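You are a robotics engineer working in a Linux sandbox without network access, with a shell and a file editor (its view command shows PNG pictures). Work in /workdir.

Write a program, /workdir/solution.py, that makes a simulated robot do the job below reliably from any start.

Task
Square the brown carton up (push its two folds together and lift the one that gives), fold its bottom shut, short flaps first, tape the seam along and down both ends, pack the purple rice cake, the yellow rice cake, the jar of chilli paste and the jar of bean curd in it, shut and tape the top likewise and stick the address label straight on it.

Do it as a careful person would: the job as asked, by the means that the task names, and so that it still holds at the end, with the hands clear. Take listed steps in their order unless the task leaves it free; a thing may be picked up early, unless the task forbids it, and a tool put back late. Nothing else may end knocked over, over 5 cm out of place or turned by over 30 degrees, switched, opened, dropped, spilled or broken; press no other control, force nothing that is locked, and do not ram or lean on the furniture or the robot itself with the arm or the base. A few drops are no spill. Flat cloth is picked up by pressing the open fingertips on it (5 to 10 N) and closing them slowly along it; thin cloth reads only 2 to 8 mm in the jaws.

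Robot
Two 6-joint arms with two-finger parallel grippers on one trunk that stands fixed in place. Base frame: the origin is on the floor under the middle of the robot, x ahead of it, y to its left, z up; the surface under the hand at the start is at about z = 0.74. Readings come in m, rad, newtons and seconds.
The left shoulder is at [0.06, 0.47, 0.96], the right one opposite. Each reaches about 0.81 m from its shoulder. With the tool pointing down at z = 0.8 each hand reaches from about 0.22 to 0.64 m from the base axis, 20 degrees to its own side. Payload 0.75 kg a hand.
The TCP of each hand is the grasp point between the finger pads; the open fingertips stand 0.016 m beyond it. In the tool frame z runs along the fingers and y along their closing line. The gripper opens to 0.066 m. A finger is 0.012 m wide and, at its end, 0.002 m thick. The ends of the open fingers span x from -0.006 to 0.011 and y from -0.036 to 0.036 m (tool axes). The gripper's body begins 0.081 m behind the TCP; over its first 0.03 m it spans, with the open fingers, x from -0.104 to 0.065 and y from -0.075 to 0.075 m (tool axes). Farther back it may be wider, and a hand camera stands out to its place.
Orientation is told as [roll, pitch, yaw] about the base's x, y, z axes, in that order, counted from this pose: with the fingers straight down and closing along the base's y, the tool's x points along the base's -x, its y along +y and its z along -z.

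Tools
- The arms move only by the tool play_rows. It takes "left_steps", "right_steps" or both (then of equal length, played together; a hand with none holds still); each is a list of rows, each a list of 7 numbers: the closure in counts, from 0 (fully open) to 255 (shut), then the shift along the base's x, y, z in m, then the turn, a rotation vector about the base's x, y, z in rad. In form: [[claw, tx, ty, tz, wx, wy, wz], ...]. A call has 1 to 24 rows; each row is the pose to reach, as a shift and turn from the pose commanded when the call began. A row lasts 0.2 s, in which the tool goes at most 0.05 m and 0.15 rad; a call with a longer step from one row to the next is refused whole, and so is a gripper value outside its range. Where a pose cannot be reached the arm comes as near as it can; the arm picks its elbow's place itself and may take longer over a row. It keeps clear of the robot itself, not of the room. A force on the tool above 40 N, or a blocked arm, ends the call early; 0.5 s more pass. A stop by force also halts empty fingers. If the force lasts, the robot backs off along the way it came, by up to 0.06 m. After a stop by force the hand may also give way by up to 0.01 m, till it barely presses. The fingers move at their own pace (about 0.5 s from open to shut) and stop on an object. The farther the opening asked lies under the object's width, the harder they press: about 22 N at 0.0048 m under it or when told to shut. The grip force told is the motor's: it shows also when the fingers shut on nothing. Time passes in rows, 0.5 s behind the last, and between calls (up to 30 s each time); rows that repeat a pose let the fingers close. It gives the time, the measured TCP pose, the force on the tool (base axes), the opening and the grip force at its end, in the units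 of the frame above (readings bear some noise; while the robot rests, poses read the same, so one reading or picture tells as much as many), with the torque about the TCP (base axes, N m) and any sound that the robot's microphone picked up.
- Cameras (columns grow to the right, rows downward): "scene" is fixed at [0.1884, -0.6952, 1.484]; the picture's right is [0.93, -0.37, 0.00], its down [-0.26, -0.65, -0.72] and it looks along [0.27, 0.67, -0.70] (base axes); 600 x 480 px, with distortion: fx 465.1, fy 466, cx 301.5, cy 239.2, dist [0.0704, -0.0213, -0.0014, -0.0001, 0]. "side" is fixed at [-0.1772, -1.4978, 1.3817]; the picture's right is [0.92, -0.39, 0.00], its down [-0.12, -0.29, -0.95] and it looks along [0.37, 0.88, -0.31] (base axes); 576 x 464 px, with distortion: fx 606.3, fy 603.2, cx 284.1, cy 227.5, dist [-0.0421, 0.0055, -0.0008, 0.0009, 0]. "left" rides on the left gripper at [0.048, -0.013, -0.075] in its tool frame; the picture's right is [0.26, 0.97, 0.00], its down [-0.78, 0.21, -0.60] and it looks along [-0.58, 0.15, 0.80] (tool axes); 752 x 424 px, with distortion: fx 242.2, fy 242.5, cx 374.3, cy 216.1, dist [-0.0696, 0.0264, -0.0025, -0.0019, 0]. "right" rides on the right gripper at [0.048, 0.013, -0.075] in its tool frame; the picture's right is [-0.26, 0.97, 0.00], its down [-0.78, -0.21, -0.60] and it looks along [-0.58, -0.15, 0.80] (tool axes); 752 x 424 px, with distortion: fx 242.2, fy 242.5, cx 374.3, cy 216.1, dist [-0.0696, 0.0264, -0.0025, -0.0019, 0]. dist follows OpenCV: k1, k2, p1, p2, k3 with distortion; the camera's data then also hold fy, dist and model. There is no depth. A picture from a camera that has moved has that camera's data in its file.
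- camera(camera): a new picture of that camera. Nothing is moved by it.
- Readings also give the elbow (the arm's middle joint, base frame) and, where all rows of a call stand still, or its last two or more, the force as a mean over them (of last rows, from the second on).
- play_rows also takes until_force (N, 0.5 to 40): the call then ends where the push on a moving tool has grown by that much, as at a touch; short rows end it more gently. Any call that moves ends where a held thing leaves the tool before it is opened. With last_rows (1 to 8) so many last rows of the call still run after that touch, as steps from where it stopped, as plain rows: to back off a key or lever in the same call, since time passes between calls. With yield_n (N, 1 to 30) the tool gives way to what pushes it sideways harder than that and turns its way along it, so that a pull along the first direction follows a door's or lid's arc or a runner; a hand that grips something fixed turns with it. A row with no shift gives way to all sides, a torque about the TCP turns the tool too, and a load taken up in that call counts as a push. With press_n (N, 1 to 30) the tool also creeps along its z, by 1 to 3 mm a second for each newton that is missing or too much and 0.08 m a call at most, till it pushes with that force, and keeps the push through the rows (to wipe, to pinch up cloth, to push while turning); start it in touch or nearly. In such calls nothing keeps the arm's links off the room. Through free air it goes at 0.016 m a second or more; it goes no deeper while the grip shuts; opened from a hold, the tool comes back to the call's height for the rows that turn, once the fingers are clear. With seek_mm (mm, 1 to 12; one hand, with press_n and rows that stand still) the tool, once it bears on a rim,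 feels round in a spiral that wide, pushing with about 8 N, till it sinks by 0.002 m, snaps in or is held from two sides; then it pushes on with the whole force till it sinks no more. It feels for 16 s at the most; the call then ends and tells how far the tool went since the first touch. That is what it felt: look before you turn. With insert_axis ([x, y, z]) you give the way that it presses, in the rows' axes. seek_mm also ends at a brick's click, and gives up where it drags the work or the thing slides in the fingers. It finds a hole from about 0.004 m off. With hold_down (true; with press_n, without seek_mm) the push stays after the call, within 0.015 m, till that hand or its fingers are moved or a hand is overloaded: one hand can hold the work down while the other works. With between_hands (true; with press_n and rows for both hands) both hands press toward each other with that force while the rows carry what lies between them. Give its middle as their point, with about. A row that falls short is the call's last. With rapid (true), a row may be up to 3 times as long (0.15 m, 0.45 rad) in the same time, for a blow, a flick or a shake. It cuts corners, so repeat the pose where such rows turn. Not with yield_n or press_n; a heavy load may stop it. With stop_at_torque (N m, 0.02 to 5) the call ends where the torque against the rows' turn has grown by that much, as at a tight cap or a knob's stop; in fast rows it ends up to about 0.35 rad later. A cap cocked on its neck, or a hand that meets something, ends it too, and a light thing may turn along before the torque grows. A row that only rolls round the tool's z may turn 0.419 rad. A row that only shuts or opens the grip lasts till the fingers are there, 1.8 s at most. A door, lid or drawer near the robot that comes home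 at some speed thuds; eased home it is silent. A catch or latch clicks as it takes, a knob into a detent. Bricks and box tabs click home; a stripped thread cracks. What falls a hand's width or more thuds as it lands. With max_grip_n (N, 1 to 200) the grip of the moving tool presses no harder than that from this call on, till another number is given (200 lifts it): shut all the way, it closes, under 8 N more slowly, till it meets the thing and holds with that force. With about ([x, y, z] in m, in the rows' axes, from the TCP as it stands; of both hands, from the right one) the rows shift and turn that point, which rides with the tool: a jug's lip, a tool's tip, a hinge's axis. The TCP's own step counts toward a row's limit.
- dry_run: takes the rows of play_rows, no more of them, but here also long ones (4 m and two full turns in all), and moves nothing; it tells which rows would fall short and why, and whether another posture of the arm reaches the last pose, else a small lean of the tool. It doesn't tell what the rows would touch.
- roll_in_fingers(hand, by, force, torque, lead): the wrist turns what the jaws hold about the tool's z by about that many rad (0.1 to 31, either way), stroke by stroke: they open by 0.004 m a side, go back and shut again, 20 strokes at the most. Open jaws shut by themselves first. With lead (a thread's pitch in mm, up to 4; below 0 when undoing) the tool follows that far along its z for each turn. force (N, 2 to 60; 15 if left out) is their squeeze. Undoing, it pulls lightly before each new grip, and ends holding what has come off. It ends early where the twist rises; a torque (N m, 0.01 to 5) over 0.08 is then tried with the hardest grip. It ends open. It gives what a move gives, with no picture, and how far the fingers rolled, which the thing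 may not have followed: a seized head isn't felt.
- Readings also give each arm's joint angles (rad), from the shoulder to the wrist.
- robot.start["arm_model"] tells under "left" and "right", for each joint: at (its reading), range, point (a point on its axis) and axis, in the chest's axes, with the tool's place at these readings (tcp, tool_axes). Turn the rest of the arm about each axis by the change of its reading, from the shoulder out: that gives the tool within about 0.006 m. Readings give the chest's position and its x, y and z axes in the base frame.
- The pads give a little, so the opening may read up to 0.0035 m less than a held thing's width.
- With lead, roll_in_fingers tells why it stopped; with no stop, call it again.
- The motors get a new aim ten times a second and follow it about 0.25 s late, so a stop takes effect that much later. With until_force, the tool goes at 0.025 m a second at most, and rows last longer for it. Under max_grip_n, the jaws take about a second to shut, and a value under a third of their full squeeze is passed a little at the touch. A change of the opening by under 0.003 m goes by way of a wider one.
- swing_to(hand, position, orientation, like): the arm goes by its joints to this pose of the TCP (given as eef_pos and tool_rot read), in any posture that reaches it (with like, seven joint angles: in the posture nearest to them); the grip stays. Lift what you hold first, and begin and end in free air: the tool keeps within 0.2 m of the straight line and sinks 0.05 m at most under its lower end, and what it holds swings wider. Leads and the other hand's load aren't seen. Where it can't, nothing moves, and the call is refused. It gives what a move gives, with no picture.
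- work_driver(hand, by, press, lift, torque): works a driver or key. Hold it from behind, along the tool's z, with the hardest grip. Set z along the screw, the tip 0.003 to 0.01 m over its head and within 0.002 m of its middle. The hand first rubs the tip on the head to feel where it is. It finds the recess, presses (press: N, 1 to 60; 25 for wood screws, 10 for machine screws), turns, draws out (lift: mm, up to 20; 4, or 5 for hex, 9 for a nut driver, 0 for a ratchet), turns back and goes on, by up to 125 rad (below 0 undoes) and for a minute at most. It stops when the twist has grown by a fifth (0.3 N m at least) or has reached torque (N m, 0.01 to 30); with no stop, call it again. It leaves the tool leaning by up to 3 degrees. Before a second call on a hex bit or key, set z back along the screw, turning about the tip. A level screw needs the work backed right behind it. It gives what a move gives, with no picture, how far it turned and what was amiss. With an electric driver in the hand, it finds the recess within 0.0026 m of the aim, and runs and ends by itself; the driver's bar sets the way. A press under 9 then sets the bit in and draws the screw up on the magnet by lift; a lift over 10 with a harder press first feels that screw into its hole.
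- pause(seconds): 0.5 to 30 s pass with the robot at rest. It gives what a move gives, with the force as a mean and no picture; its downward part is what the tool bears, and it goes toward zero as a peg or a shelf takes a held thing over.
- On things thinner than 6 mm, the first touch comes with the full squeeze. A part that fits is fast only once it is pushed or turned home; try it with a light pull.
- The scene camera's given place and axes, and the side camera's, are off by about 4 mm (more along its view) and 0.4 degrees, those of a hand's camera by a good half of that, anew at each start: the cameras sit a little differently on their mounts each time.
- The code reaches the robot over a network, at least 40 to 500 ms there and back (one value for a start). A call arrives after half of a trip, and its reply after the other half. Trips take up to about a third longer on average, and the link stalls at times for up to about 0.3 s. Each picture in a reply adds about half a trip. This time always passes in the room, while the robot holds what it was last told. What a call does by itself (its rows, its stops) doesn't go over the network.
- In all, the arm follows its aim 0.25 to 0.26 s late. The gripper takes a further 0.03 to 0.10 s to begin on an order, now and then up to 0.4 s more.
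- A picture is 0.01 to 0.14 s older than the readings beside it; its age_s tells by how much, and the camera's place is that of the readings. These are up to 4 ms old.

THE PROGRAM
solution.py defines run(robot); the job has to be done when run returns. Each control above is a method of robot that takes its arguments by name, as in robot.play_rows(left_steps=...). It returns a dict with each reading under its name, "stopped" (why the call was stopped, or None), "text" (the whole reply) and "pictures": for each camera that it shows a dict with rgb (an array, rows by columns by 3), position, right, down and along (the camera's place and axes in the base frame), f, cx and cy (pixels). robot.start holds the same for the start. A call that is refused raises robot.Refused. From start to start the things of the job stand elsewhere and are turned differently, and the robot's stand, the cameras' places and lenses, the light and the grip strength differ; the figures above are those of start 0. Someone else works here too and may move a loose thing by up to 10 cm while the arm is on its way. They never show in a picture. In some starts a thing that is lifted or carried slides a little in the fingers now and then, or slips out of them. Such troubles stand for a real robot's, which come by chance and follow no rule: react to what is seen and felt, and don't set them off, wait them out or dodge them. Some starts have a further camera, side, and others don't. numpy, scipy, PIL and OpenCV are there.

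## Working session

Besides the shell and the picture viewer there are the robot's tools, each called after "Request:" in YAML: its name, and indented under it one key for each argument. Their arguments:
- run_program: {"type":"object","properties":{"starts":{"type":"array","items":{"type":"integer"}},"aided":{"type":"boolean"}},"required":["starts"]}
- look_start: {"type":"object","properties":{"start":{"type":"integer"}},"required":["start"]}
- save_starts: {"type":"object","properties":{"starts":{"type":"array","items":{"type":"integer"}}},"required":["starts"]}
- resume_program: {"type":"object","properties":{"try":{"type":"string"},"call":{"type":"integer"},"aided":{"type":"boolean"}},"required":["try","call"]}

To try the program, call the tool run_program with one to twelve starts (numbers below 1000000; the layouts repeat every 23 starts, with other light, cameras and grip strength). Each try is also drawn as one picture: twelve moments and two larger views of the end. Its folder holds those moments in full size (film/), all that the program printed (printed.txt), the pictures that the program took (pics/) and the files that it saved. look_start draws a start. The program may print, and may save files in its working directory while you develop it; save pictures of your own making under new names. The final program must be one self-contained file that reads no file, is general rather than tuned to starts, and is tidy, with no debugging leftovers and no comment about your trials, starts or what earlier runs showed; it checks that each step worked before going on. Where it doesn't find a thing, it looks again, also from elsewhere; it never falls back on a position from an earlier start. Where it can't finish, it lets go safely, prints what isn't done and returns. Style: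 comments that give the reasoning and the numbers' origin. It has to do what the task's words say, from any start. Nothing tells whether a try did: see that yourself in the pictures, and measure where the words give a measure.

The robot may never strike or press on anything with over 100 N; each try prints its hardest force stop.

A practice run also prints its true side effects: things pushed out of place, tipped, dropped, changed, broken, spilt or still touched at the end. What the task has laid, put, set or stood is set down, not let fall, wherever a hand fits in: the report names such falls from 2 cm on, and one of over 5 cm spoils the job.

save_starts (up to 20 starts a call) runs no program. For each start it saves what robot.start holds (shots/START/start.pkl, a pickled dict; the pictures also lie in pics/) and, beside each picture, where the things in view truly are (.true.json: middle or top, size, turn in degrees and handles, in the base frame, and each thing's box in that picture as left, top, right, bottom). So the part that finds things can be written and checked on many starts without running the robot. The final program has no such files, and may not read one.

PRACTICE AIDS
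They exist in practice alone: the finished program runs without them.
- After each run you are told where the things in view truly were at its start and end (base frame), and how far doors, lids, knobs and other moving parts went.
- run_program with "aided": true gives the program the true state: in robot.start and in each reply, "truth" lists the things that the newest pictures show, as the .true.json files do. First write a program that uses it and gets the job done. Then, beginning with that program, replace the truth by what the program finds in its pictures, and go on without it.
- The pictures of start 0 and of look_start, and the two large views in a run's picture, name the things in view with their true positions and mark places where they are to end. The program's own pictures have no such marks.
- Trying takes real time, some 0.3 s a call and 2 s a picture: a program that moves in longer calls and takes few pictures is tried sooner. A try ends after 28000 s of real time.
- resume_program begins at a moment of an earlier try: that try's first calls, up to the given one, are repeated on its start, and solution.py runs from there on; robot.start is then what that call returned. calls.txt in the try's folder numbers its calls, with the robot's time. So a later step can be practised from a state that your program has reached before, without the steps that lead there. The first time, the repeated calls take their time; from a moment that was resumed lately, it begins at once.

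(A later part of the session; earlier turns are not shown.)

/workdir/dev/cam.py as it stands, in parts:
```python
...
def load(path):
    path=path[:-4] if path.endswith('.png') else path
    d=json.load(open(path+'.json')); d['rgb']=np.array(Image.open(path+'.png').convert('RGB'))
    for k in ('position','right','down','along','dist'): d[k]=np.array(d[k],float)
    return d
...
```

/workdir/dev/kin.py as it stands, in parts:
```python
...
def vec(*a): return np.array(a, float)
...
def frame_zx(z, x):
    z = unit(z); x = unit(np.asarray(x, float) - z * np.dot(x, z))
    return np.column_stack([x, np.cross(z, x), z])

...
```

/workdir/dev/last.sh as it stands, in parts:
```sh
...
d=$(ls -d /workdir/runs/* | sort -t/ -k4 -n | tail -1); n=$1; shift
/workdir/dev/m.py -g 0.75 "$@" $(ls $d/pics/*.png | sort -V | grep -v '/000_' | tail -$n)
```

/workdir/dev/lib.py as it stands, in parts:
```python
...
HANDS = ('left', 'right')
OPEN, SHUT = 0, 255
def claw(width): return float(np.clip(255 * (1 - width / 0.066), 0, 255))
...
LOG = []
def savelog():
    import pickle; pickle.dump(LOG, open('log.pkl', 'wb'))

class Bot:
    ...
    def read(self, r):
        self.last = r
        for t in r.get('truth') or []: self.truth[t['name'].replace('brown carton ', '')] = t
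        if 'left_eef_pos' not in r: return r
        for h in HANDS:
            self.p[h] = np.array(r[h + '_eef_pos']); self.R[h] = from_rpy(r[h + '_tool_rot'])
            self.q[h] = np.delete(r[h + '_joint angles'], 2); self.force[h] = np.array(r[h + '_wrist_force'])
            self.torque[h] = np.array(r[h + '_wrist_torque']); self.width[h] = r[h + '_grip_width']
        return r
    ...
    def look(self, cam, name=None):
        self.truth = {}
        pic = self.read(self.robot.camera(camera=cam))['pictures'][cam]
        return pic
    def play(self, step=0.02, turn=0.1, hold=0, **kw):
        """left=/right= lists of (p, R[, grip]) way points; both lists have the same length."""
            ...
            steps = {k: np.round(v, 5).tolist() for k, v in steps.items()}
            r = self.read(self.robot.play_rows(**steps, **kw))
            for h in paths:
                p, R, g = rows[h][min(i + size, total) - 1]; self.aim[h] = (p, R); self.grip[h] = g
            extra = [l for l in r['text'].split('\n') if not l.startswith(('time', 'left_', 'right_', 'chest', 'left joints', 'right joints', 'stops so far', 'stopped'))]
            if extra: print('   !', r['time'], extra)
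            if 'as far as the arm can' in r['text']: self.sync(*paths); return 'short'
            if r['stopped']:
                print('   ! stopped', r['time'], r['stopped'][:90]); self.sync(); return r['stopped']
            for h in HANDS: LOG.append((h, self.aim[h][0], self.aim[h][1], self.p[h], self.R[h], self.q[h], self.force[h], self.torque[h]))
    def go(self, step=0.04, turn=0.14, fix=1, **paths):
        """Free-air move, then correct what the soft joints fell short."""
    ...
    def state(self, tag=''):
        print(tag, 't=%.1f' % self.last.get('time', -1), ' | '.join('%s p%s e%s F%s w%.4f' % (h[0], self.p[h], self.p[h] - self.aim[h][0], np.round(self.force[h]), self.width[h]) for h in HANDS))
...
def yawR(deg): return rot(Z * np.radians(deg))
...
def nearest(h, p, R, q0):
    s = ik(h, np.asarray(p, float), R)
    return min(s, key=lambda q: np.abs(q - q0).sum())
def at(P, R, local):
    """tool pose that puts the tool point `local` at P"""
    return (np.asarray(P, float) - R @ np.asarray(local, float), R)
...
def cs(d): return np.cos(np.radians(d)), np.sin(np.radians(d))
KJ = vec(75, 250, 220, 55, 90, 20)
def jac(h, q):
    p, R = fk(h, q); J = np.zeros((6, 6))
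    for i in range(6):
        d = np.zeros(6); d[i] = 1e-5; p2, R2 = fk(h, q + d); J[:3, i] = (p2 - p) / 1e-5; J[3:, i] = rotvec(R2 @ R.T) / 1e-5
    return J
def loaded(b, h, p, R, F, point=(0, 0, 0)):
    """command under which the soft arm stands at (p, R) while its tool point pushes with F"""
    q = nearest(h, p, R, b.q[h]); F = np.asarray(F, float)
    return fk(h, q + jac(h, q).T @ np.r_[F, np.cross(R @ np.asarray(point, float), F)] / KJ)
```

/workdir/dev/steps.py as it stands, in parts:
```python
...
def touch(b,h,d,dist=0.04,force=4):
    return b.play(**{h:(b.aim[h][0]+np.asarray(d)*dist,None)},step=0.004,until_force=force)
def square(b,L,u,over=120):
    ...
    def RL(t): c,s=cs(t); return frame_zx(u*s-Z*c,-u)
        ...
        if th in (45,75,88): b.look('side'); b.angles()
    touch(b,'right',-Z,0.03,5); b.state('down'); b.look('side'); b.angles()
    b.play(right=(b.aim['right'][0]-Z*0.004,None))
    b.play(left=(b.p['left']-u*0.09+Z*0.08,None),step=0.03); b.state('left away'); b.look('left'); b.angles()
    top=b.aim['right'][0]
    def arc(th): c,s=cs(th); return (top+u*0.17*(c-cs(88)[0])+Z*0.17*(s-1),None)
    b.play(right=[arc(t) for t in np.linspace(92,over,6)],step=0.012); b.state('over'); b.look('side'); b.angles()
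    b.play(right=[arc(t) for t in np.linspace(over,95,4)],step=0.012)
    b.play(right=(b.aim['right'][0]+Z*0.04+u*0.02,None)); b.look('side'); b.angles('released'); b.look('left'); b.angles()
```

View /workdir/pics/t.png

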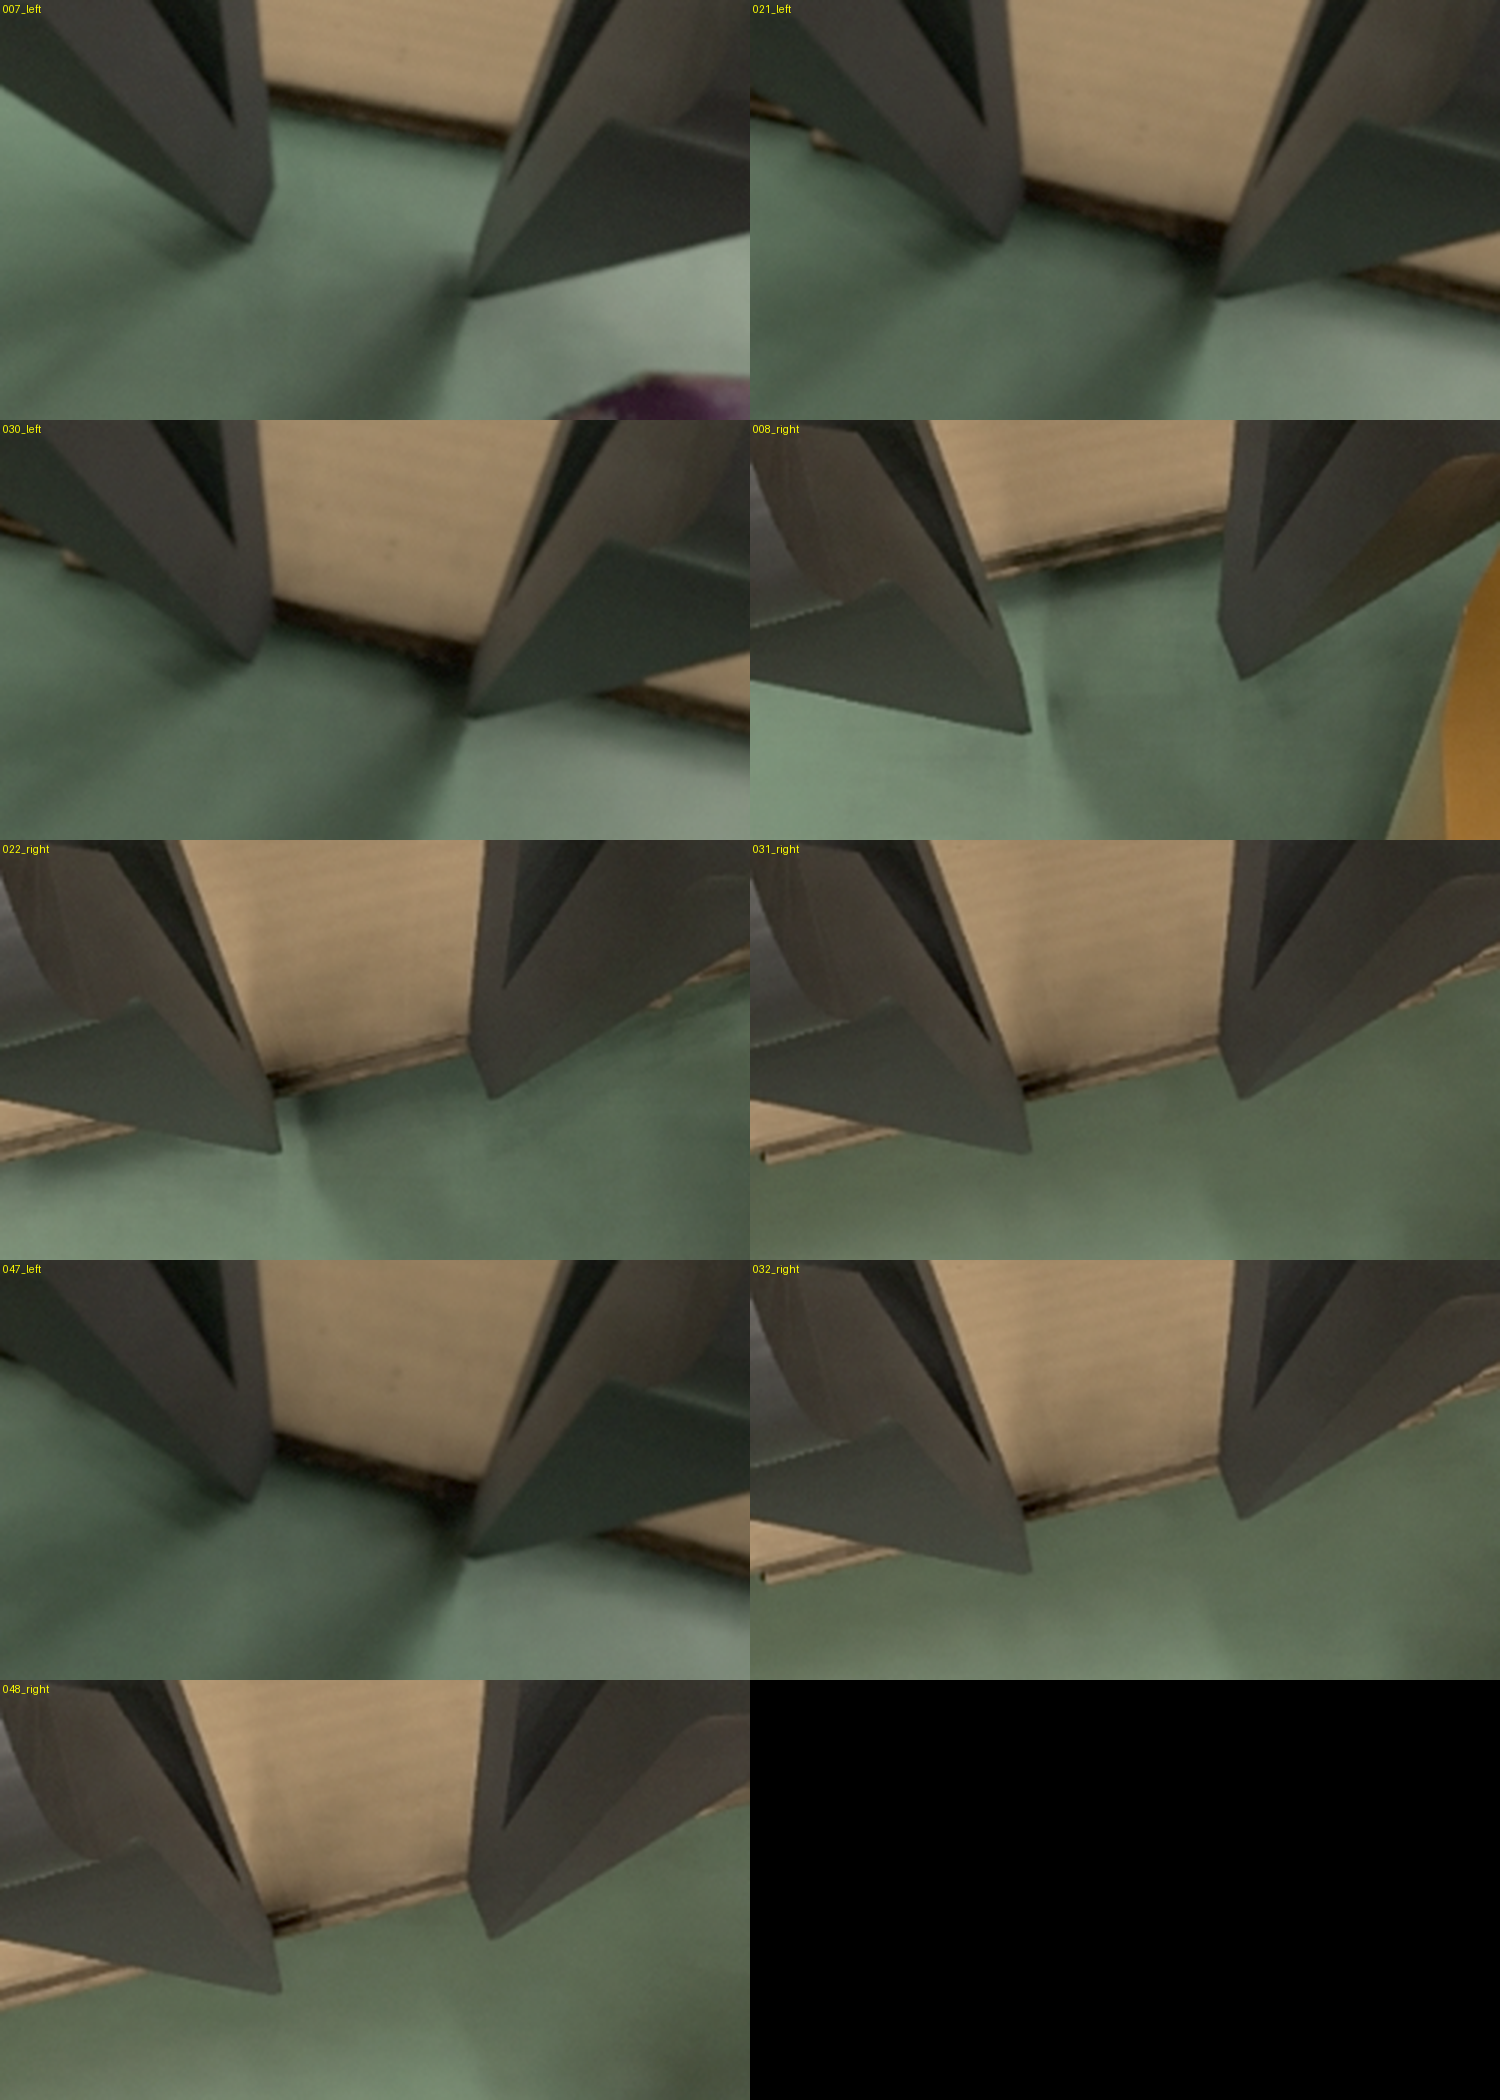

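```bash
cd /workdir; cat > solution.py <<'E'
import sys; sys.path.insert(0,'/workdir/dev')
from steps import *
def trial(b,tL,tR,raiseR,lift,down):
    b.look('scene'); c=b.truth['brown carton']; u=yawR(c['yaw'])@X
    L=vec(*c['centre'][:2],0.74)-u*0.12; Rf=L+u*0.41
    c,s=cs(tL); RL=frame_zx(u*s-Z*c,-u); c,s=cs(tR); RR=frame_zx(-u*s-Z*c,u)
    t=vec(-0.006,0,0.016); g=(claw(0.03),)
    b.go(left=at(L-u*0.012+Z*0.05,RL,t)+g, right=at(Rf+u*0.012+Z*0.05,RR,t)+g)
    b.play(left=at(L-u*0.012+Z*0.012,RL,t), right=at(Rf+u*0.012+Z*0.012,RR,t))
    for h in HANDS: touch(b,h,-Z)
    z0={h:b.p[h][2] for h in HANDS}; R={'left':RL,'right':RR}; d={'left':u,'right':-u}
    P={h:b.p[h].copy() for h in HANDS}; dz=0
    P['right'][2]+=raiseR
    for k in range(16):
        if k>(3 if raiseR else 0):
            for h in HANDS: P[h]+=d[h]*0.004
        if raiseR: dz+=0.6*(P['right'][2]-b.p['right'][2])*(k>0)
        b.play(left=loaded(b,'left',P['left'],RL,-Z*4,t), right=loaded(b,'right',P['right']+Z*dz,RR,-Z*(0 if raiseR else 4),t))
        if (b.force['right']-b.force['left'])@u/2>5: break
    def span(): return np.linalg.norm(b.p['left']+b.R['left']@t-b.p['right']-b.R['right']@t)
    s0=span(); P={h:b.p[h].copy() for h in HANDS}; up=[round(float(b.p[h][2]-z0[h])*1000,1) for h in HANDS]
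    out=[]
    for F in (7,10,13,16,19,22):
        b.play(left=loaded(b,'left',P['left'],RL,u*F-Z*down,t), right=loaded(b,'right',P['right']+Z*lift-u*lift**2/0.82,RR,-u*F+Z*(6+F*lift/0.41),t),step=0.01)
        out.append('%.0f/%.0f:%.1f'%(-b.force['left']@u,b.force['right']@u,(span()-s0)*1000))
        if span()<s0-0.006: break
    b.look('left'); a=b.truth['left wall']['now']
    print('TRIAL',tL,tR,raiseR,lift,down,'up',up,' '.join(out),'angle',a, 'tilt',b.truth['brown carton']['tilt'])
    b.play(left=(P['left']+u*0.004,RL),right=(P['right']-u*0.004+Z*0.003,RR),step=0.01)
    b.play(left=(P['left']-u*0.015+Z*0.006,RL),right=(P['right']+u*0.015+Z*0.006,RR),step=0.01)
    b.play(left=(P['left']-u*0.015+Z*0.05,RL),right=(P['right']+u*0.015+Z*0.05,RR))
    b.look('left'); print('released',b.truth['left wall']['now'])
def run(robot):
    b=Bot(robot)
    for a in ((15,15,0,0.045,8),(15,15,0,0.045,3),(20,15,0,0.03,5),(15,15,0.006,0.03,4),(15,25,0,0.03,4),(10,15,0.005,0.03,4),(15,15,0.004,0.03,4)):
        trial(b,*a)
    savelog()
E
sed -i "s/print('   ! stopped', r\['time'\], r\['stopped'\]\[:90\]); self.sync()/('as was asked' in r['stopped']) or print('   ! stopped', r['time'], r['stopped'][:90]); self.sync()/" dev/lib.py
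```

```text
(no output)
```

Request:
run_program:
  starts: [16]
  aided: true

```text
start 16: the program ran to its end; ended at 144 s after 154 calls; force stops 0; side effects: none; picture: runs/018_start16/film.png
truly, at the start (base frame, m): brown carton middle [0.41, -0.015, 0.742], turned -90.0 degrees; purple rice cake middle [0.335, 0.185, 0.758], turned -87.0 degrees; brown carton inside top [0.36, -0.015, 0.828], turned -90.0 degrees; yellow rice cake middle [0.302, 0.298, 0.758], turned -35.0 degrees; jar of chilli paste middle [0.42, 0.278, 0.769], turned 174.0 degrees; jar of bean curd middle [0.616, 0.156, 0.769], turned 180.0 degrees; address label middle [0.515, 0.285, 0.815], turned -90.0 degrees; brown carton left bottom flap middle [0.315, 0.02, 0.749], turned to 0.0 degrees (shut 90.0, open 0.0); brown carton front bottom flap middle [0.311, -0.015, 0.742], turned to 0.0 degrees (shut 90.0, open 0.0); brown carton left wall middle [0.41, 0.02, 0.749], turned to 2.0 degrees (shut 90.0, open 0.0); brown carton back bottom flap middle [0.311, -0.185, 0.752], turned to 0.0 degrees (shut 90.0, open 0.0); brown carton back wall middle [0.41, -0.185, 0.752], turned to 178.0 degrees (shut 90.0, open 0.0); brown carton left top flap middle [0.505, 0.02, 0.749], turned to 0.0 degrees (shut 90.0, open 0.0); brown carton front top flap middle [0.509, -0.015, 0.742], turned to 0.0 degrees (shut 90.0, open 0.0); brown carton right bottom flap middle [0.315, -0.22, 0.745], turned to -0.0 degrees (shut 90.0, open 0.0); brown carton right wall middle [0.41, -0.22, 0.745], turned to 2.0 degrees (shut 90.0, open 0.0)
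truly, at the end (base frame, m): brown carton middle [0.421, 0.004, 0.742], turned -94.0 degrees; purple rice cake middle [0.335, 0.185, 0.758], turned -87.0 degrees; brown carton inside top [0.371, 0.008, 0.828], turned -94.0 degrees; yellow rice cake middle [0.302, 0.298, 0.758], turned -35.0 degrees; jar of chilli paste middle [0.42, 0.278, 0.769], turned 174.0 degrees; jar of bean curd middle [0.616, 0.156, 0.769], turned 180.0 degrees; address label middle [0.515, 0.285, 0.815], turned -90.0 degrees; brown carton left wall middle [0.423, 0.039, 0.749], turned to 2.0 degrees (shut 90.0, open 0.0); brown carton right wall middle [0.407, -0.201, 0.745], turned to 2.0 degrees (shut 90.0, open 0.0); red tape gun middle [0.424, -0.431, 0.769], turned 11.0 degrees; brown carton left top flap middle [0.518, 0.033, 0.749], turned to 0.0 degrees (shut 90.0, open 0.0); brown carton left bottom flap middle [0.328, 0.046, 0.749], turned to 0.0 degrees (shut 90.0, open 0.0); brown carton back wall middle [0.41, -0.165, 0.752], turned to 178.0 degrees (shut 90.0, open 0.0); brown carton right bottom flap middle [0.312, -0.194, 0.745], turned to -0.0 degrees (shut 90.0, open 0.0); brown carton right top flap middle [0.502, -0.207, 0.745], turned to -0.0 degrees (shut 90.0, open 0.0); brown carton back bottom flap middle [0.311, -0.159, 0.752], turned to 0.0 degrees (shut 90.0, open 0.0)
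truly, parts that move: brown carton left bottom flap turns from 90 (shut) to 0 (open) degrees: 0 at the start, 0 to 0 on the way, 0 at the end; brown carton front bottom flap turns from 90 (shut) to 0 (open) degrees: 0 at the start, 0 to 0 on the way, 0 at the end; brown carton left wall turns from 90 (shut) to 0 (open) degrees: 2 at the start, 2 to 12.4 on the way, 2 at the end; brown carton back bottom flap turns from 90 (shut) to 0 (open) degrees: 0 at the start, 0 to 0 on the way, 0 at the end; brown carton back wall turns from 90 (shut) to 0 (open) degrees: 178 at the start, 167.6 to 178 on the way, 178 at the end; brown carton left top flap turns from 90 (shut) to 0 (open) degrees: 0 at the start, 0 to 0 on the way, 0 at the end; brown carton front top flap turns from 90 (shut) to 0 (open) degrees: 0 at the start, 0 to 0 on the way, 0 at the end; brown carton right bottom flap turns from 90 (shut) to 0 (open) degrees: -0 at the start, -0.1 to -0 on the way, -0 at the end
TRIAL 15 15 0 0.045 8 up [-0.1, -0.5] 7/6:-1.7 9/10:-1.6 12/14:-1.7 16/14:-1.9 18/20:-2.0 24/23:-2.2 angle 2.0 tilt 7
released 2.0
TRIAL 15 15 0 0.045 3 up [0.5, -0.2] -1/0:-27.2 angle 2.0 tilt 0
released 2.0
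TRIAL 20 15 0 0.03 5 up [-0.2, -0.4] -1/1:-26.1 angle 2.0 tilt 0
released 2.0
TRIAL 15 15 0.006 0.03 4 up [0.1, 6.2] 8/7:-0.8 11/11:-1.3 12/11:-2.6 14/17:-3.5 20/20:-3.7 23/22:-3.7 angle 12.1 tilt 0
released 2.0
TRIAL 15 25 0 0.03 4 up [0.1, -0.2] -1/1:-24.5 angle 2.0 tilt 0
released 2.0
TRIAL 10 15 0.005 0.03 4 up [-0.3, 5.3] 7/8:-0.3 9/11:-0.9 11/13:-2.4 14/17:-2.6 18/19:-2.6 22/22:-3.1 angle 11.7 tilt 0
released 2.0
TRIAL 15 15 0.004 0.03 4 up [-0.3, 5.2] 8/7:-1.4 10/10:-1.8 12/11:-2.3 15/14:-3.8 20/20:-3.8 21/21:-4.2 angle 12.4 tilt 0
released 2.0
```

```bash
cd /workdir
python3 - <<'E'
import sys; sys.path.insert(0,'dev')
from lib import *
import pickle,glob
for run in ('015','018'):
 L=pickle.load(open(glob.glob('runs/%s*/log.pkl'%run)[0],'rb'))
 for hh in HANDS:
  D=[];T=[]
  for h,ap,aR,p,R,q,F,M in L:
    if h!=hh: continue
    qa=nearest(h,ap,aR,q); qm=nearest(h,p,R,q); tau=-jac(h,qm).T@np.r_[F,M]
    D.append(qa-qm);T.append(tau)
  D=np.array(D);T=np.array(T)
  out=[]
  for i in range(6):
      k,c=np.polyfit(D[:,i],T[:,i],1); out.append('%.0f%+.2f(%.2f/%.2f)'%(k,c,np.std(T[:,i]-k*D[:,i]),np.std(T[:,i])))
  print(run,hh,*out)
E
```

```text
015 left 79-0.44(0.32/2.10) 159-1.68(0.72/0.94) 149-0.42(1.02/1.89) 51+0.33(0.19/0.85) 43-1.17(0.80/0.83) 12+0.00(0.13/0.14)
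015 right 72-0.18(0.23/2.34) 50-0.33(0.48/0.75) 217+1.13(0.66/1.34) 46-0.10(0.29/0.99) -31-0.29(0.33/0.35) 0+0.06(0.07/0.07)
018 left 82-0.17(0.52/2.50) 39+0.56(0.88/1.01) 92-0.17(0.89/1.22) 44+0.13(0.28/0.73) 33-0.32(0.59/0.62) 3-0.03(0.06/0.06)
018 right 76-0.10(0.46/2.16) 52-0.09(0.57/0.82) 117+0.10(0.73/1.18) 36+0.16(0.44/0.77) 8-0.10(0.27/0.28) 2-0.00(0.06/0.06)
```

```bash
cd /workdir; cat > solution.py <<'E'
import sys; sys.path.insert(0,'/workdir/dev')
from steps import *
def run(robot):
    b=Bot(robot)
    c,s=cs(20); R=frame_zx(X*s-Z*c,-X)
    b.go(right=(vec(0.62,-0.36,0.85),R,SHUT),left=(vec(0.5,0.14,0.85),R,SHUT))
    b.go(right=(vec(0.62,-0.36,0.77),R),left=(vec(0.5,0.14,0.77),R))
    for h in HANDS: touch(b,h,-Z)
    P={h:b.p[h].copy() for h in HANDS}; LOG.clear()
    rng=np.random.default_rng(0)
    for k in range(40):
        dz=-(0.004+0.016*abs(np.sin(k*0.4)))
        w={h:(b.p[h]*vec(1,1,0)+Z*(P[h][2]+dz)+vec(*rng.normal(0,0.004,2),0),rot(rng.normal(0,0.02,3))@R) for h in HANDS}
        b.play(**w,hold=2)
        if k<9: b.state(k)
    savelog()
E
```

```text
(no output)
```

Request:
run_program:
  starts: [16]
  aided: true

```text
start 16: the program ran to its end; ended at 56 s after 46 calls; force stops 2, the hardest at 40 N; side effects: none; picture: runs/019_start16/film.png
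truly, at the start (base frame, m): brown carton middle [0.41, -0.015, 0.742], turned -90.0 degrees; purple rice cake middle [0.335, 0.185, 0.758], turned -87.0 degrees; brown carton inside top [0.36, -0.015, 0.828], turned -90.0 degrees; yellow rice cake middle [0.302, 0.298, 0.758], turned -35.0 degrees; jar of chilli paste middle [0.42, 0.278, 0.769], turned 174.0 degrees; jar of bean curd middle [0.616, 0.156, 0.769], turned 180.0 degrees; address label middle [0.515, 0.285, 0.815], turned -90.0 degrees; brown carton left bottom flap middle [0.315, 0.02, 0.749], turned to 0.0 degrees (shut 90.0, open 0.0); brown carton front bottom flap middle [0.311, -0.015, 0.742], turned to 0.0 degrees (shut 90.0, open 0.0); brown carton left wall middle [0.41, 0.02, 0.749], turned to 2.0 degrees (shut 90.0, open 0.0); brown carton back bottom flap middle [0.311, -0.185, 0.752], turned to 0.0 degrees (shut 90.0, open 0.0); brown carton back wall middle [0.41, -0.185, 0.752], turned to 178.0 degrees (shut 90.0, open 0.0); brown carton left top flap middle [0.505, 0.02, 0.749], turned to 0.0 degrees (shut 90.0, open 0.0); brown carton front top flap middle [0.509, -0.015, 0.742], turned to 0.0 degrees (shut 90.0, open 0.0); brown carton right bottom flap middle [0.315, -0.22, 0.745], turned to -0.0 degrees (shut 90.0, open 0.0); brown carton right wall middle [0.41, -0.22, 0.745], turned to 2.0 degrees (shut 90.0, open 0.0)
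truly, at the end (base frame, m): brown carton middle [0.41, -0.015, 0.742], turned -90.0 degrees; purple rice cake middle [0.335, 0.185, 0.758], turned -87.0 degrees; brown carton inside top [0.36, -0.015, 0.828], turned -90.0 degrees; yellow rice cake middle [0.302, 0.298, 0.758], turned -35.0 degrees; jar of chilli paste middle [0.42, 0.278, 0.769], turned 174.0 degrees; jar of bean curd middle [0.616, 0.156, 0.769], turned 180.0 degrees; address label middle [0.515, 0.285, 0.815], turned -90.0 degrees; brown carton left top flap middle [0.505, 0.02, 0.749], turned to 0.0 degrees (shut 90.0, open 0.0); brown carton front top flap middle [0.509, -0.015, 0.742], turned to 0.0 degrees (shut 90.0, open 0.0); brown carton left wall middle [0.41, 0.02, 0.749], turned to 2.0 degrees (shut 90.0, open 0.0); label feeder middle [0.541, 0.285, 0.777], turned -90.0 degrees; brown carton right top flap middle [0.505, -0.22, 0.745], turned to -0.0 degrees (shut 90.0, open 0.0); brown carton back top flap middle [0.509, -0.185, 0.752], turned to 0.0 degrees (shut 90.0, open 0.0); brown carton left bottom flap middle [0.315, 0.02, 0.749], turned to 0.0 degrees (shut 90.0, open 0.0); red tape gun middle [0.424, -0.426, 0.769], turned 10.0 degrees; brown carton front bottom flap middle [0.311, -0.015, 0.742], turned to 0.0 degrees (shut 90.0, open 0.0)
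truly, parts that move: brown carton left bottom flap turns from 90 (shut) to 0 (open) degrees: 0 at the start, 0 to 0 on the way, 0 at the end; brown carton front bottom flap turns from 90 (shut) to 0 (open) degrees: 0 at the start, 0 to 0 on the way, 0 at the end; brown carton left wall turns from 90 (shut) to 0 (open) degrees: 2 at the start, 2 to 2 on the way, 2 at the end; brown carton back bottom flap turns from 90 (shut) to 0 (open) degrees: 0 at the start, 0 to 0 on the way, 0 at the end; brown carton back wall turns from 90 (shut) to 0 (open) degrees: 178 at the start, 178 to 178 on the way, 178 at the end; brown carton left top flap turns from 90 (shut) to 0 (open) degrees: 0 at the start, 0 to 0 on the way, 0 at the end; brown carton front top flap turns from 90 (shut) to 0 (open) degrees: 0 at the start, 0 to 0 on the way, 0 at the end; brown carton right bottom flap turns from 90 (shut) to 0 (open) degrees: -0 at the start, -0 to -0 on the way, -0 at the end
0 t=10.1 l p[0.5   0.141 0.759] e[ 0.001 -0.002  0.005] F[0. 0. 1.] w0.0000 | r p[ 0.62  -0.359  0.758] e[-0.002 -0.005  0.004] F[-4. -2.  3.] w0.0003
1 t=11.3 l p[0.5   0.141 0.759] e[ 0.002 -0.     0.01 ] F[-6.  5. 14.] w0.0000 | r p[ 0.62  -0.359  0.757] e[0.003 0.002 0.01 ] F[2. 1. 6.] w0.0003
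2 t=12.5 l p[0.5   0.141 0.758] e[ 0.001 -0.006  0.015] F[-7.  2. 12.] w0.0000 | r p[ 0.621 -0.359  0.757] e[0.    0.003 0.015] F[-11.  -1.  14.] w0.0003
3 t=13.7 l p[0.501 0.141 0.758] e[0.005 0.001 0.018] F[-11.   9.  18.] w0.0000 | r p[ 0.622 -0.359  0.757] e[-0.     0.003  0.018] F[-15.  -2.  19.] w0.0003
4 t=14.9 l p[0.501 0.14  0.758] e[ 0.005 -0.006  0.019] F[-6.  2. 14.] w0.0000 | r p[ 0.622 -0.359  0.757] e[ 0.002 -0.006  0.02 ] F[-17.  -6.  22.] w0.0003
5 t=16.1 l p[0.503 0.138 0.758] e[0.001 0.003 0.018] F[-15.  12.  24.] w0.0000 | r p[ 0.626 -0.358  0.757] e[ 0.002 -0.001  0.018] F[-13.  -3.  20.] w0.0003
6 t=17.2 l p[0.503 0.137 0.758] e[0.002 0.003 0.015] F[-13.  11.  19.] w0.0000 | r p[ 0.626 -0.358  0.757] e[ 0.001 -0.006  0.014] F[-12.  -3.  15.] w0.0003
7 t=18.4 l p[0.503 0.137 0.758] e[-0.    -0.003  0.009] F[-8.  4. 15.] w0.0000 | r p[ 0.626 -0.358  0.757] e[0.005 0.003 0.009] F[3. 2. 7.] w0.0003
8 t=19.6 l p[0.505 0.132 0.759] e[ 0.001 -0.002  0.005] F[ 1. -1.  0.] w0.0000 | r p[ 0.626 -0.358  0.758] e[-0.003 -0.002  0.005] F[-7. -1.  6.] w0.0003
   ! stopped 25.4 stopped in row 3 (right hand): the force on the tool passed its limit at 40 N (the reading
   ! stopped 41.8 stopped in row 3 (left hand): the force on the tool passed its limit at 40 N (the readings
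```

```bash
cd /workdir; python3 - <<'E'
import sys; sys.path.insert(0,'dev')
from lib import *
import pickle,glob
for run in ('019',):
 L=pickle.load(open(glob.glob('runs/%s*/log.pkl'%run)[0],'rb'))
 for hh in HANDS:
  D=[];T=[]
  for h,ap,aR,p,R,q,F,M in L:
    if h!=hh: continue
    qa=nearest(h,ap,aR,q); qm=nearest(h,p,R,q); tau=-jac(h,qm).T@np.r_[F,M]
    D.append(qa-qm);T.append(tau)
  D=np.array(D);T=np.array(T)
  out=[]
  for i in range(6):
      k,c=np.polyfit(D[:,i],T[:,i],1); out.append('%.0f%+.2f(%.2f/%.2f)'%(k,c,np.std(T[:,i]-k*D[:,i]),np.std(T[:,i])))
  print(run,hh,*out)
E
```

```text
019 left 75-0.15(0.46/0.65) 194-0.04(1.71/2.43) 56+1.30(1.04/1.18) 17+0.06(0.14/0.19) 53-1.16(0.75/0.98) 2+0.05(0.04/0.05)
019 right 58-0.09(0.39/0.51) 154+1.72(1.50/2.24) 101+0.73(0.75/1.19) 8+0.04(0.11/0.12) 42-0.49(0.89/0.96) 1+0.03(0.04/0.04)
```

```bash
cd /workdir; python3 - <<'E'
import sys; sys.path.insert(0,'dev')
from lib import *
import pickle,glob
from scipy.optimize import least_squares
rows=[]
for run in ('015','018','019'):
 L=pickle.load(open(glob.glob('runs/%s*/log.pkl'%run)[0],'rb'))
 for h,ap,aR,p,R,q,F,M in L:
    qa=nearest(h,ap,aR,q); qm=nearest(h,p,R,q); rows.append((run,qa-qm,np.linalg.inv(jac(h,qm).T),F,M,h))
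def res(k,rs): return np.concatenate([(-(A@(k*d)))[:3]-F for _,d,A,F,M,h in rs])
for name in ('015','018','019',None):
    rs=[r for r in rows if name in (None,r[0])]
    s=least_squares(res,KJ,args=(rs,),loss='soft_l1'); print(name,s.x,np.std(s.fun),np.std(res(KJ,rs)))
for r in [r for r in rows if r[0]=='019'][:14]: print(r[5],r[1]*1000,-(r[2]@(s.x*r[1])),r[3],r[4])
E
```

```text
015 [ 74.716   4.806  94.149  17.901 -64.951  -3.388] 1.5902473565247355 7.420146976933636
018 [ 74.746  33.235  65.471  -1.25  -43.584 -14.626] 2.2552428527800807 7.8050126433802625
019 [  49.447  198.454  -62.98  -130.546   81.739   15.624] 4.245139728457888 17.309188614832138
None [ 76.182  59.441  57.25   -5.589 -56.709 -15.467] 3.973360741734295 10.530088421592845
left [-0.657  8.336 -0.04   0.364  1.162 -0.318] [-0.979  0.7    1.163 -0.083 -0.059 -0.036] [0.4 0.  1.1] [ 0.03  0.02 -0.02]
right [  8.157  12.262  -6.338  -2.418 -15.112   7.507] [-6.52  -2.552 -0.092  0.594 -2.103  0.087] [-3.6 -1.7  3.1] [ 0.01 -0.02  0.  ]
left [ -0.315  20.007  -1.316   9.633 -10.559 -11.404] [-3.147  3.763  1.704 -1.265 -0.533 -0.644] [-6.1  5.2 14.2] [0.16 0.25 0.04]
right [-2.605 16.531  3.022 -3.557 -5.611 -8.591] [-2.605 -0.604  1.458  0.299 -0.643  0.248] [1.6 1.2 5.5] [-0.02  0.02 -0.03]
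left [-7.99  31.063 -7.771  5.714  1.644 -1.09 ] [-6.225  3.839  4.208 -0.657 -0.75  -0.249] [-6.6  2.3 12.3] [-0.01  0.15 -0.03]
right [ -4.856  30.486  -2.679 -10.315 -23.749   9.144] [-10.257  -1.498   1.183   0.483  -3.207   0.069] [-10.9  -0.9  14. ] [-0.02  0.27  0.01]
left [ 4.547 38.751 -9.936  4.497 -7.252 -2.611] [-7.273  7.829  4.277 -1.81  -1.214 -0.707] [-11.    8.8  18.4] [0.08 0.18 0.01]
right [ -5.435  40.414 -11.7     0.579 -22.449  -6.366] [-14.649  -2.914   2.717   0.991  -3.756   0.422] [-15.4  -2.5  18.9] [-0.05  0.22  0.04]
left [-2.584 37.597 -5.981  4.186 10.655  0.193] [-5.309  3.725  5.866 -0.236 -0.219 -0.087] [-6.4  2.2 14.5] [-0.04  0.13  0.  ]
right [  9.014  41.592  -8.239   8.825 -27.836  -6.758] [-14.481  -4.822   2.17    1.425  -4.099   0.418] [-17.3  -5.8  22.4] [-0.12  0.29  0.01]
left [  0.009  38.901  -9.972  10.374 -31.512  -8.893] [-10.143  10.784   1.881  -3.499  -2.588  -1.412] [-15.3  11.8  24. ] [ 0.3   0.45 -0.01]
right [  2.387  33.737   3.07   -9.78  -34.67   12.743] [-10.645  -2.509   0.369   0.755  -3.944   0.046] [-12.7  -2.7  19.8] [-0.09  0.44  0.03]
left [  4.423  34.95  -15.744   3.682 -13.024   8.7  ] [-9.454  9.839  3.06  -2.431 -2.027 -0.874] [-12.7  10.6  19.2] [ 0.11  0.3  -0.08]
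right [  9.112  32.031  -9.675   5.757 -17.617   0.291] [-11.574  -4.196   2.142   1.114  -2.974   0.383] [-11.7  -3.3  14.9] [-0.04  0.15  0.08]
```

```bash
cd /workdir; python3 - <<'E'
import sys; sys.path.insert(0,'dev')
from lib import *
import pickle,glob
import matplotlib; matplotlib.use('Agg'); import matplotlib.pyplot as plt
E
python3 - <<'E'
import sys; sys.path.insert(0,'/workdir/dev')
from lib import *
import pickle,glob,cv2
im=np.full((440,990,3),255,np.uint8)
D=[];T=[];C=[]
for run,col in (('015',(255,0,0)),('018',(0,160,0)),('019',(0,0,255))):
 L=pickle.load(open(glob.glob('/workdir/runs/%s*/log.pkl'%run)[0],'rb'))
 for h,ap,aR,p,R,q,F,M in L:
    qa=nearest(h,ap,aR,q); qm=nearest(h,p,R,q); D.append(qa-qm); T.append(-jac(h,qm).T@np.r_[F,M]); C.append(col)
D=np.array(D);T=np.array(T)
for i in range(6):
    ox,oy=165+330*(i%3),110+220*(i//3); sx=150/np.abs(D[:,i]).max(); sy=100/np.abs(T[:,i]).max()
    cv2.line(im,(ox-150,oy),(ox+150,oy),(180,)*3); cv2.line(im,(ox,oy-100),(ox,oy+100),(180,)*3)
    for d,t,c in zip(D[:,i],T[:,i],C): cv2.circle(im,(int(ox+d*sx),int(oy-t*sy)),2,c,-1)
    cv2.putText(im,'j%d d%.3f t%.1f'%(i,np.abs(D[:,i]).max(),np.abs(T[:,i]).max()),(ox-150,oy-90),0,0.45,(0,0,0))
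    print(i,1/np.polyfit(T[:,i],D[:,i],1)[0],np.polyfit(D[:,i],T[:,i],1)[0])
cv2.imwrite('/workdir/pics/t.png',im)
E
```

```text
0 81.36697287508943 77.5570914301494
1 211.55173653360282 131.79430131271135
2 238.0368360277484 102.32960646082599
3 52.04052276482392 40.0760810965175
4 212.26243594800061 37.67271547472712
5 26.762733676043876 2.2669389545499334Traceback (most recent call last):
  File "<stdin>", line 4, in <module>
ModuleNotFoundError: No module named 'matplotlib'
```

View /workdir/pics/t.png

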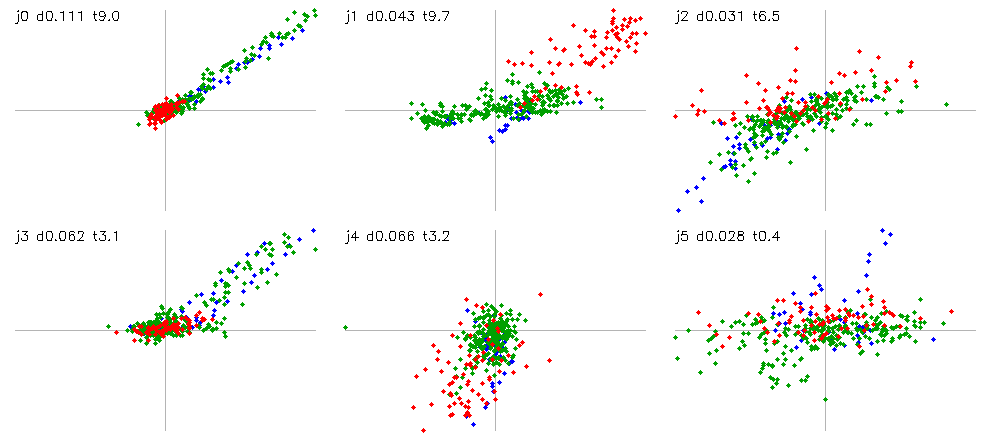

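```bash
cd /workdir; cat > solution.py <<'E'
import sys; sys.path.insert(0,'/workdir/dev')
from steps import *
def run(robot):
    b=Bot(robot); rng=np.random.default_rng(0); out=[]
    for k in range(40):
        w={}
        for h,s in (('left',1),('right',-1)):
            while True:
                if k%4==0: p=vec(rng.uniform(0.3,0.5),s*rng.uniform(0.14,0.4),rng.uniform(0.92,1.1)); R=rot(rng.normal(0,0.3,3))@DOWN
                else: p=b.aim[h][0]+rng.normal(0,0.025,3); R=rot(rng.normal(0,0.08,3))@b.aim[h][1]
                if p[2]>0.9 and p[0]<0.52 and s*p[1]>0.12 and any(np.abs(q-b.q[h]).max()<1.2 and q[4]>0.4 for q in ik(h,p,R,0.1)): break
            w[h]=(p,R)
        q0=dict(b.q)
        b.play(**w,step=0.03)
        for h in HANDS: out.append((h,q0[h],nearest(h,*w[h],b.q[h]),nearest(h,b.p[h],b.R[h],b.q[h]),b.q[h],b.force[h]))
    import pickle; pickle.dump(out,open('free.pkl','wb'))
E
```

```text
(no output)
```

Request:
run_program:
  starts: [16,2]

```text
start 16: the program ran to its end; ended at 56 s after 40 calls; force stops 0; side effects: none; picture: runs/020_start16/film.png
truly, at the start (base frame, m): brown carton middle [0.41, -0.015, 0.742], turned -90.0 degrees; purple rice cake middle [0.335, 0.185, 0.758], turned -87.0 degrees; brown carton inside top [0.36, -0.015, 0.828], turned -90.0 degrees; yellow rice cake middle [0.302, 0.298, 0.758], turned -35.0 degrees; jar of chilli paste middle [0.42, 0.278, 0.769], turned 174.0 degrees; jar of bean curd middle [0.616, 0.156, 0.769], turned 180.0 degrees; address label middle [0.515, 0.285, 0.815], turned -90.0 degrees; brown carton left bottom flap middle [0.315, 0.02, 0.749], turned to 0.0 degrees (shut 90.0, open 0.0); brown carton front bottom flap middle [0.311, -0.015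, 0.742], turned to 0.0 degrees (shut 90.0, open 0.0); brown carton left wall middle [0.41, 0.02, 0.749], turned to 2.0 degrees (shut 90.0, open 0.0); brown carton back bottom flap middle [0.311, -0.185, 0.752], turned to 0.0 degrees (shut 90.0, open 0.0); brown carton back wall middle [0.41, -0.185, 0.752], turned to 178.0 degrees (shut 90.0, open 0.0); brown carton left top flap middle [0.505, 0.02, 0.749], turned to 0.0 degrees (shut 90.0, open 0.0); brown carton front top flap middle [0.509, -0.015, 0.742], turned to 0.0 degrees (shut 90.0, open 0.0); brown carton right bottom flap middle [0.315, -0.22, 0.745], turned to -0.0 degrees (shut 90.0, open 0.0); brown carton right wall middle [0.41, -0.22, 0.745], turned to 2.0 degrees (shut 90.0, open 0.0)
truly, at the end (base frame, m): brown carton middle [0.41, -0.015, 0.742], turned -90.0 degrees; purple rice cake middle [0.335, 0.185, 0.758], turned -87.0 degrees; brown carton inside top [0.36, -0.015, 0.828], turned -90.0 degrees; yellow rice cake middle [0.302, 0.298, 0.758], turned -35.0 degrees; jar of chilli paste middle [0.42, 0.278, 0.769], turned 174.0 degrees; jar of bean curd middle [0.616, 0.156, 0.769], turned 180.0 degrees; address label middle [0.515, 0.285, 0.815], turned -90.0 degrees; brown carton right top flap middle [0.505, -0.22, 0.745], turned to -0.0 degrees (shut 90.0, open 0.0); brown carton back top flap middle [0.509, -0.185, 0.752], turned to 0.0 degrees (shut 90.0, open 0.0); red tape gun middle [0.424, -0.426, 0.769], turned 10.0 degrees; brown carton right wall middle [0.41, -0.22, 0.745], turned to 2.0 degrees (shut 90.0, open 0.0); brown carton back wall middle [0.41, -0.185, 0.752], turned to 178.0 degrees (shut 90.0, open 0.0); brown carton right bottom flap middle [0.315, -0.22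, 0.745], turned to -0.0 degrees (shut 90.0, open 0.0); brown carton back bottom flap middle [0.311, -0.185, 0.752], turned to 0.0 degrees (shut 90.0, open 0.0); label feeder middle [0.541, 0.285, 0.777], turned -90.0 degrees; brown carton left wall middle [0.41, 0.02, 0.749], turned to 2.0 degrees (shut 90.0, open 0.0)
truly, parts that move: brown carton left bottom flap turns from 90 (shut) to 0 (open) degrees: 0 at the start, 0 to 0 on the way, 0 at the end; brown carton front bottom flap turns from 90 (shut) to 0 (open) degrees: 0 at the start, 0 to 0 on the way, 0 at the end; brown carton left wall turns from 90 (shut) to 0 (open) degrees: 2 at the start, 2 to 2 on the way, 2 at the end; brown carton back bottom flap turns from 90 (shut) to 0 (open) degrees: 0 at the start, 0 to 0 on the way, 0 at the end; brown carton back wall turns from 90 (shut) to 0 (open) degrees: 178 at the start, 178 to 178 on the way, 178 at the end; brown carton left top flap turns from 90 (shut) to 0 (open) degrees: 0 at the start, 0 to 0 on the way, 0 at the end; brown carton front top flap turns from 90 (shut) to 0 (open) degrees: 0 at the start, 0 to 0 on the way, 0 at the end; brown carton right bottom flap turns from 90 (shut) to 0 (open) degrees: -0 at the start, -0 to -0 on the way, -0 at the end

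start 2: the program ran to its end; ended at 62 s after 40 calls; force stops 0; side effects: none; picture: runs/020_start2/film.png
truly, at the start (base frame, m): brown carton middle [0.395, -0.072, 0.742], turned -88.0 degrees; purple rice cake middle [0.24, 0.118, 0.758], turned -81.0 degrees; brown carton inside top [0.346, -0.074, 0.828], turned -88.0 degrees; yellow rice cake middle [0.298, 0.314, 0.758], turned -73.0 degrees; jar of chilli paste middle [0.257, 0.216, 0.769], turned 61.0 degrees; jar of bean curd middle [0.562, 0.224, 0.769], turned -27.0 degrees; address label middle [0.411, 0.146, 0.815], turned -73.0 degrees; red tape gun middle [0.474, -0.486, 0.769], turned -4.0 degrees; label feeder middle [0.436, 0.154, 0.777], turned -73.0 degrees; brown carton right wall middle [0.401, -0.277, 0.745], turned to 2.0 degrees (shut 90.0, open 0.0); brown carton right bottom flap middle [0.307, -0.28, 0.745], turned to -0.0 degrees (shut 90.0, open 0.0); brown carton back wall middle [0.4, -0.242, 0.752], turned to 178.0 degrees (shut 90.0, open 0.0); brown carton right top flap middle [0.496, -0.274, 0.745], turned to -0.0 degrees (shut 90.0, open 0.0); brown carton back bottom flap middle [0.302, -0.245, 0.752], turned to 0.0 degrees (shut 90.0, open 0.0); brown carton back top flap middle [0.499, -0.239, 0.752], turned to 0.0 degrees (shut 90.0, open 0.0)
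truly, at the end (base frame, m): brown carton middle [0.395, -0.072, 0.742], turned -88.0 degrees; purple rice cake middle [0.24, 0.118, 0.758], turned -81.0 degrees; brown carton inside top [0.346, -0.074, 0.828], turned -88.0 degrees; yellow rice cake middle [0.298, 0.314, 0.758], turned -73.0 degrees; jar of chilli paste middle [0.257, 0.216, 0.769], turned 61.0 degrees; jar of bean curd middle [0.562, 0.224, 0.769], turned -27.0 degrees; address label middle [0.411, 0.146, 0.815], turned -73.0 degrees; brown carton back top flap middle [0.499, -0.239, 0.752], turned to 0.0 degrees (shut 90.0, open 0.0); brown carton right top flap middle [0.496, -0.274, 0.745], turned to -0.0 degrees (shut 90.0, open 0.0); brown carton back wall middle [0.4, -0.242, 0.752], turned to 178.0 degrees (shut 90.0, open 0.0); brown carton right wall middle [0.401, -0.277, 0.745], turned to 2.0 degrees (shut 90.0, open 0.0); label feeder middle [0.436, 0.154, 0.777], turned -73.0 degrees; red tape gun middle [0.474, -0.486, 0.769], turned -4.0 degrees; brown carton right bottom flap middle [0.307, -0.28, 0.745], turned to -0.0 degrees (shut 90.0, open 0.0); brown carton back bottom flap middle [0.302, -0.245, 0.752], turned to 0.0 degrees (shut 90.0, open 0.0); brown carton front top flap middle [0.494, -0.069, 0.742], turned to 0.0 degrees (shut 90.0, open 0.0)
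truly, parts that move: brown carton right wall turns from 90 (shut) to 0 (open) degrees: 2 at the start, 2 to 2 on the way, 2 at the end; brown carton right bottom flap turns from 90 (shut) to 0 (open) degrees: -0 at the start, -0 to -0 on the way, -0 at the end; brown carton back wall turns from 90 (shut) to 0 (open) degrees: 178 at the start, 178 to 178 on the way, 178 at the end; brown carton right top flap turns from 90 (shut) to 0 (open) degrees: -0 at the start, -0 to -0 on the way, -0 at the end; brown carton back bottom flap turns from 90 (shut) to 0 (open) degrees: 0 at the start, 0 to 0 on the way, 0 at the end; brown carton back top flap turns from 90 (shut) to 0 (open) degrees: 0 at the start, 0 to 0 on the way, 0 at the end; brown carton left wall turns from 90 (shut) to 0 (open) degrees: 2 at the start, 2 to 2 on the way, 2 at the end; brown carton left top flap turns from 90 (shut) to 0 (open) degrees: 0 at the start, 0 to 0 on the way, 0 at the end
```

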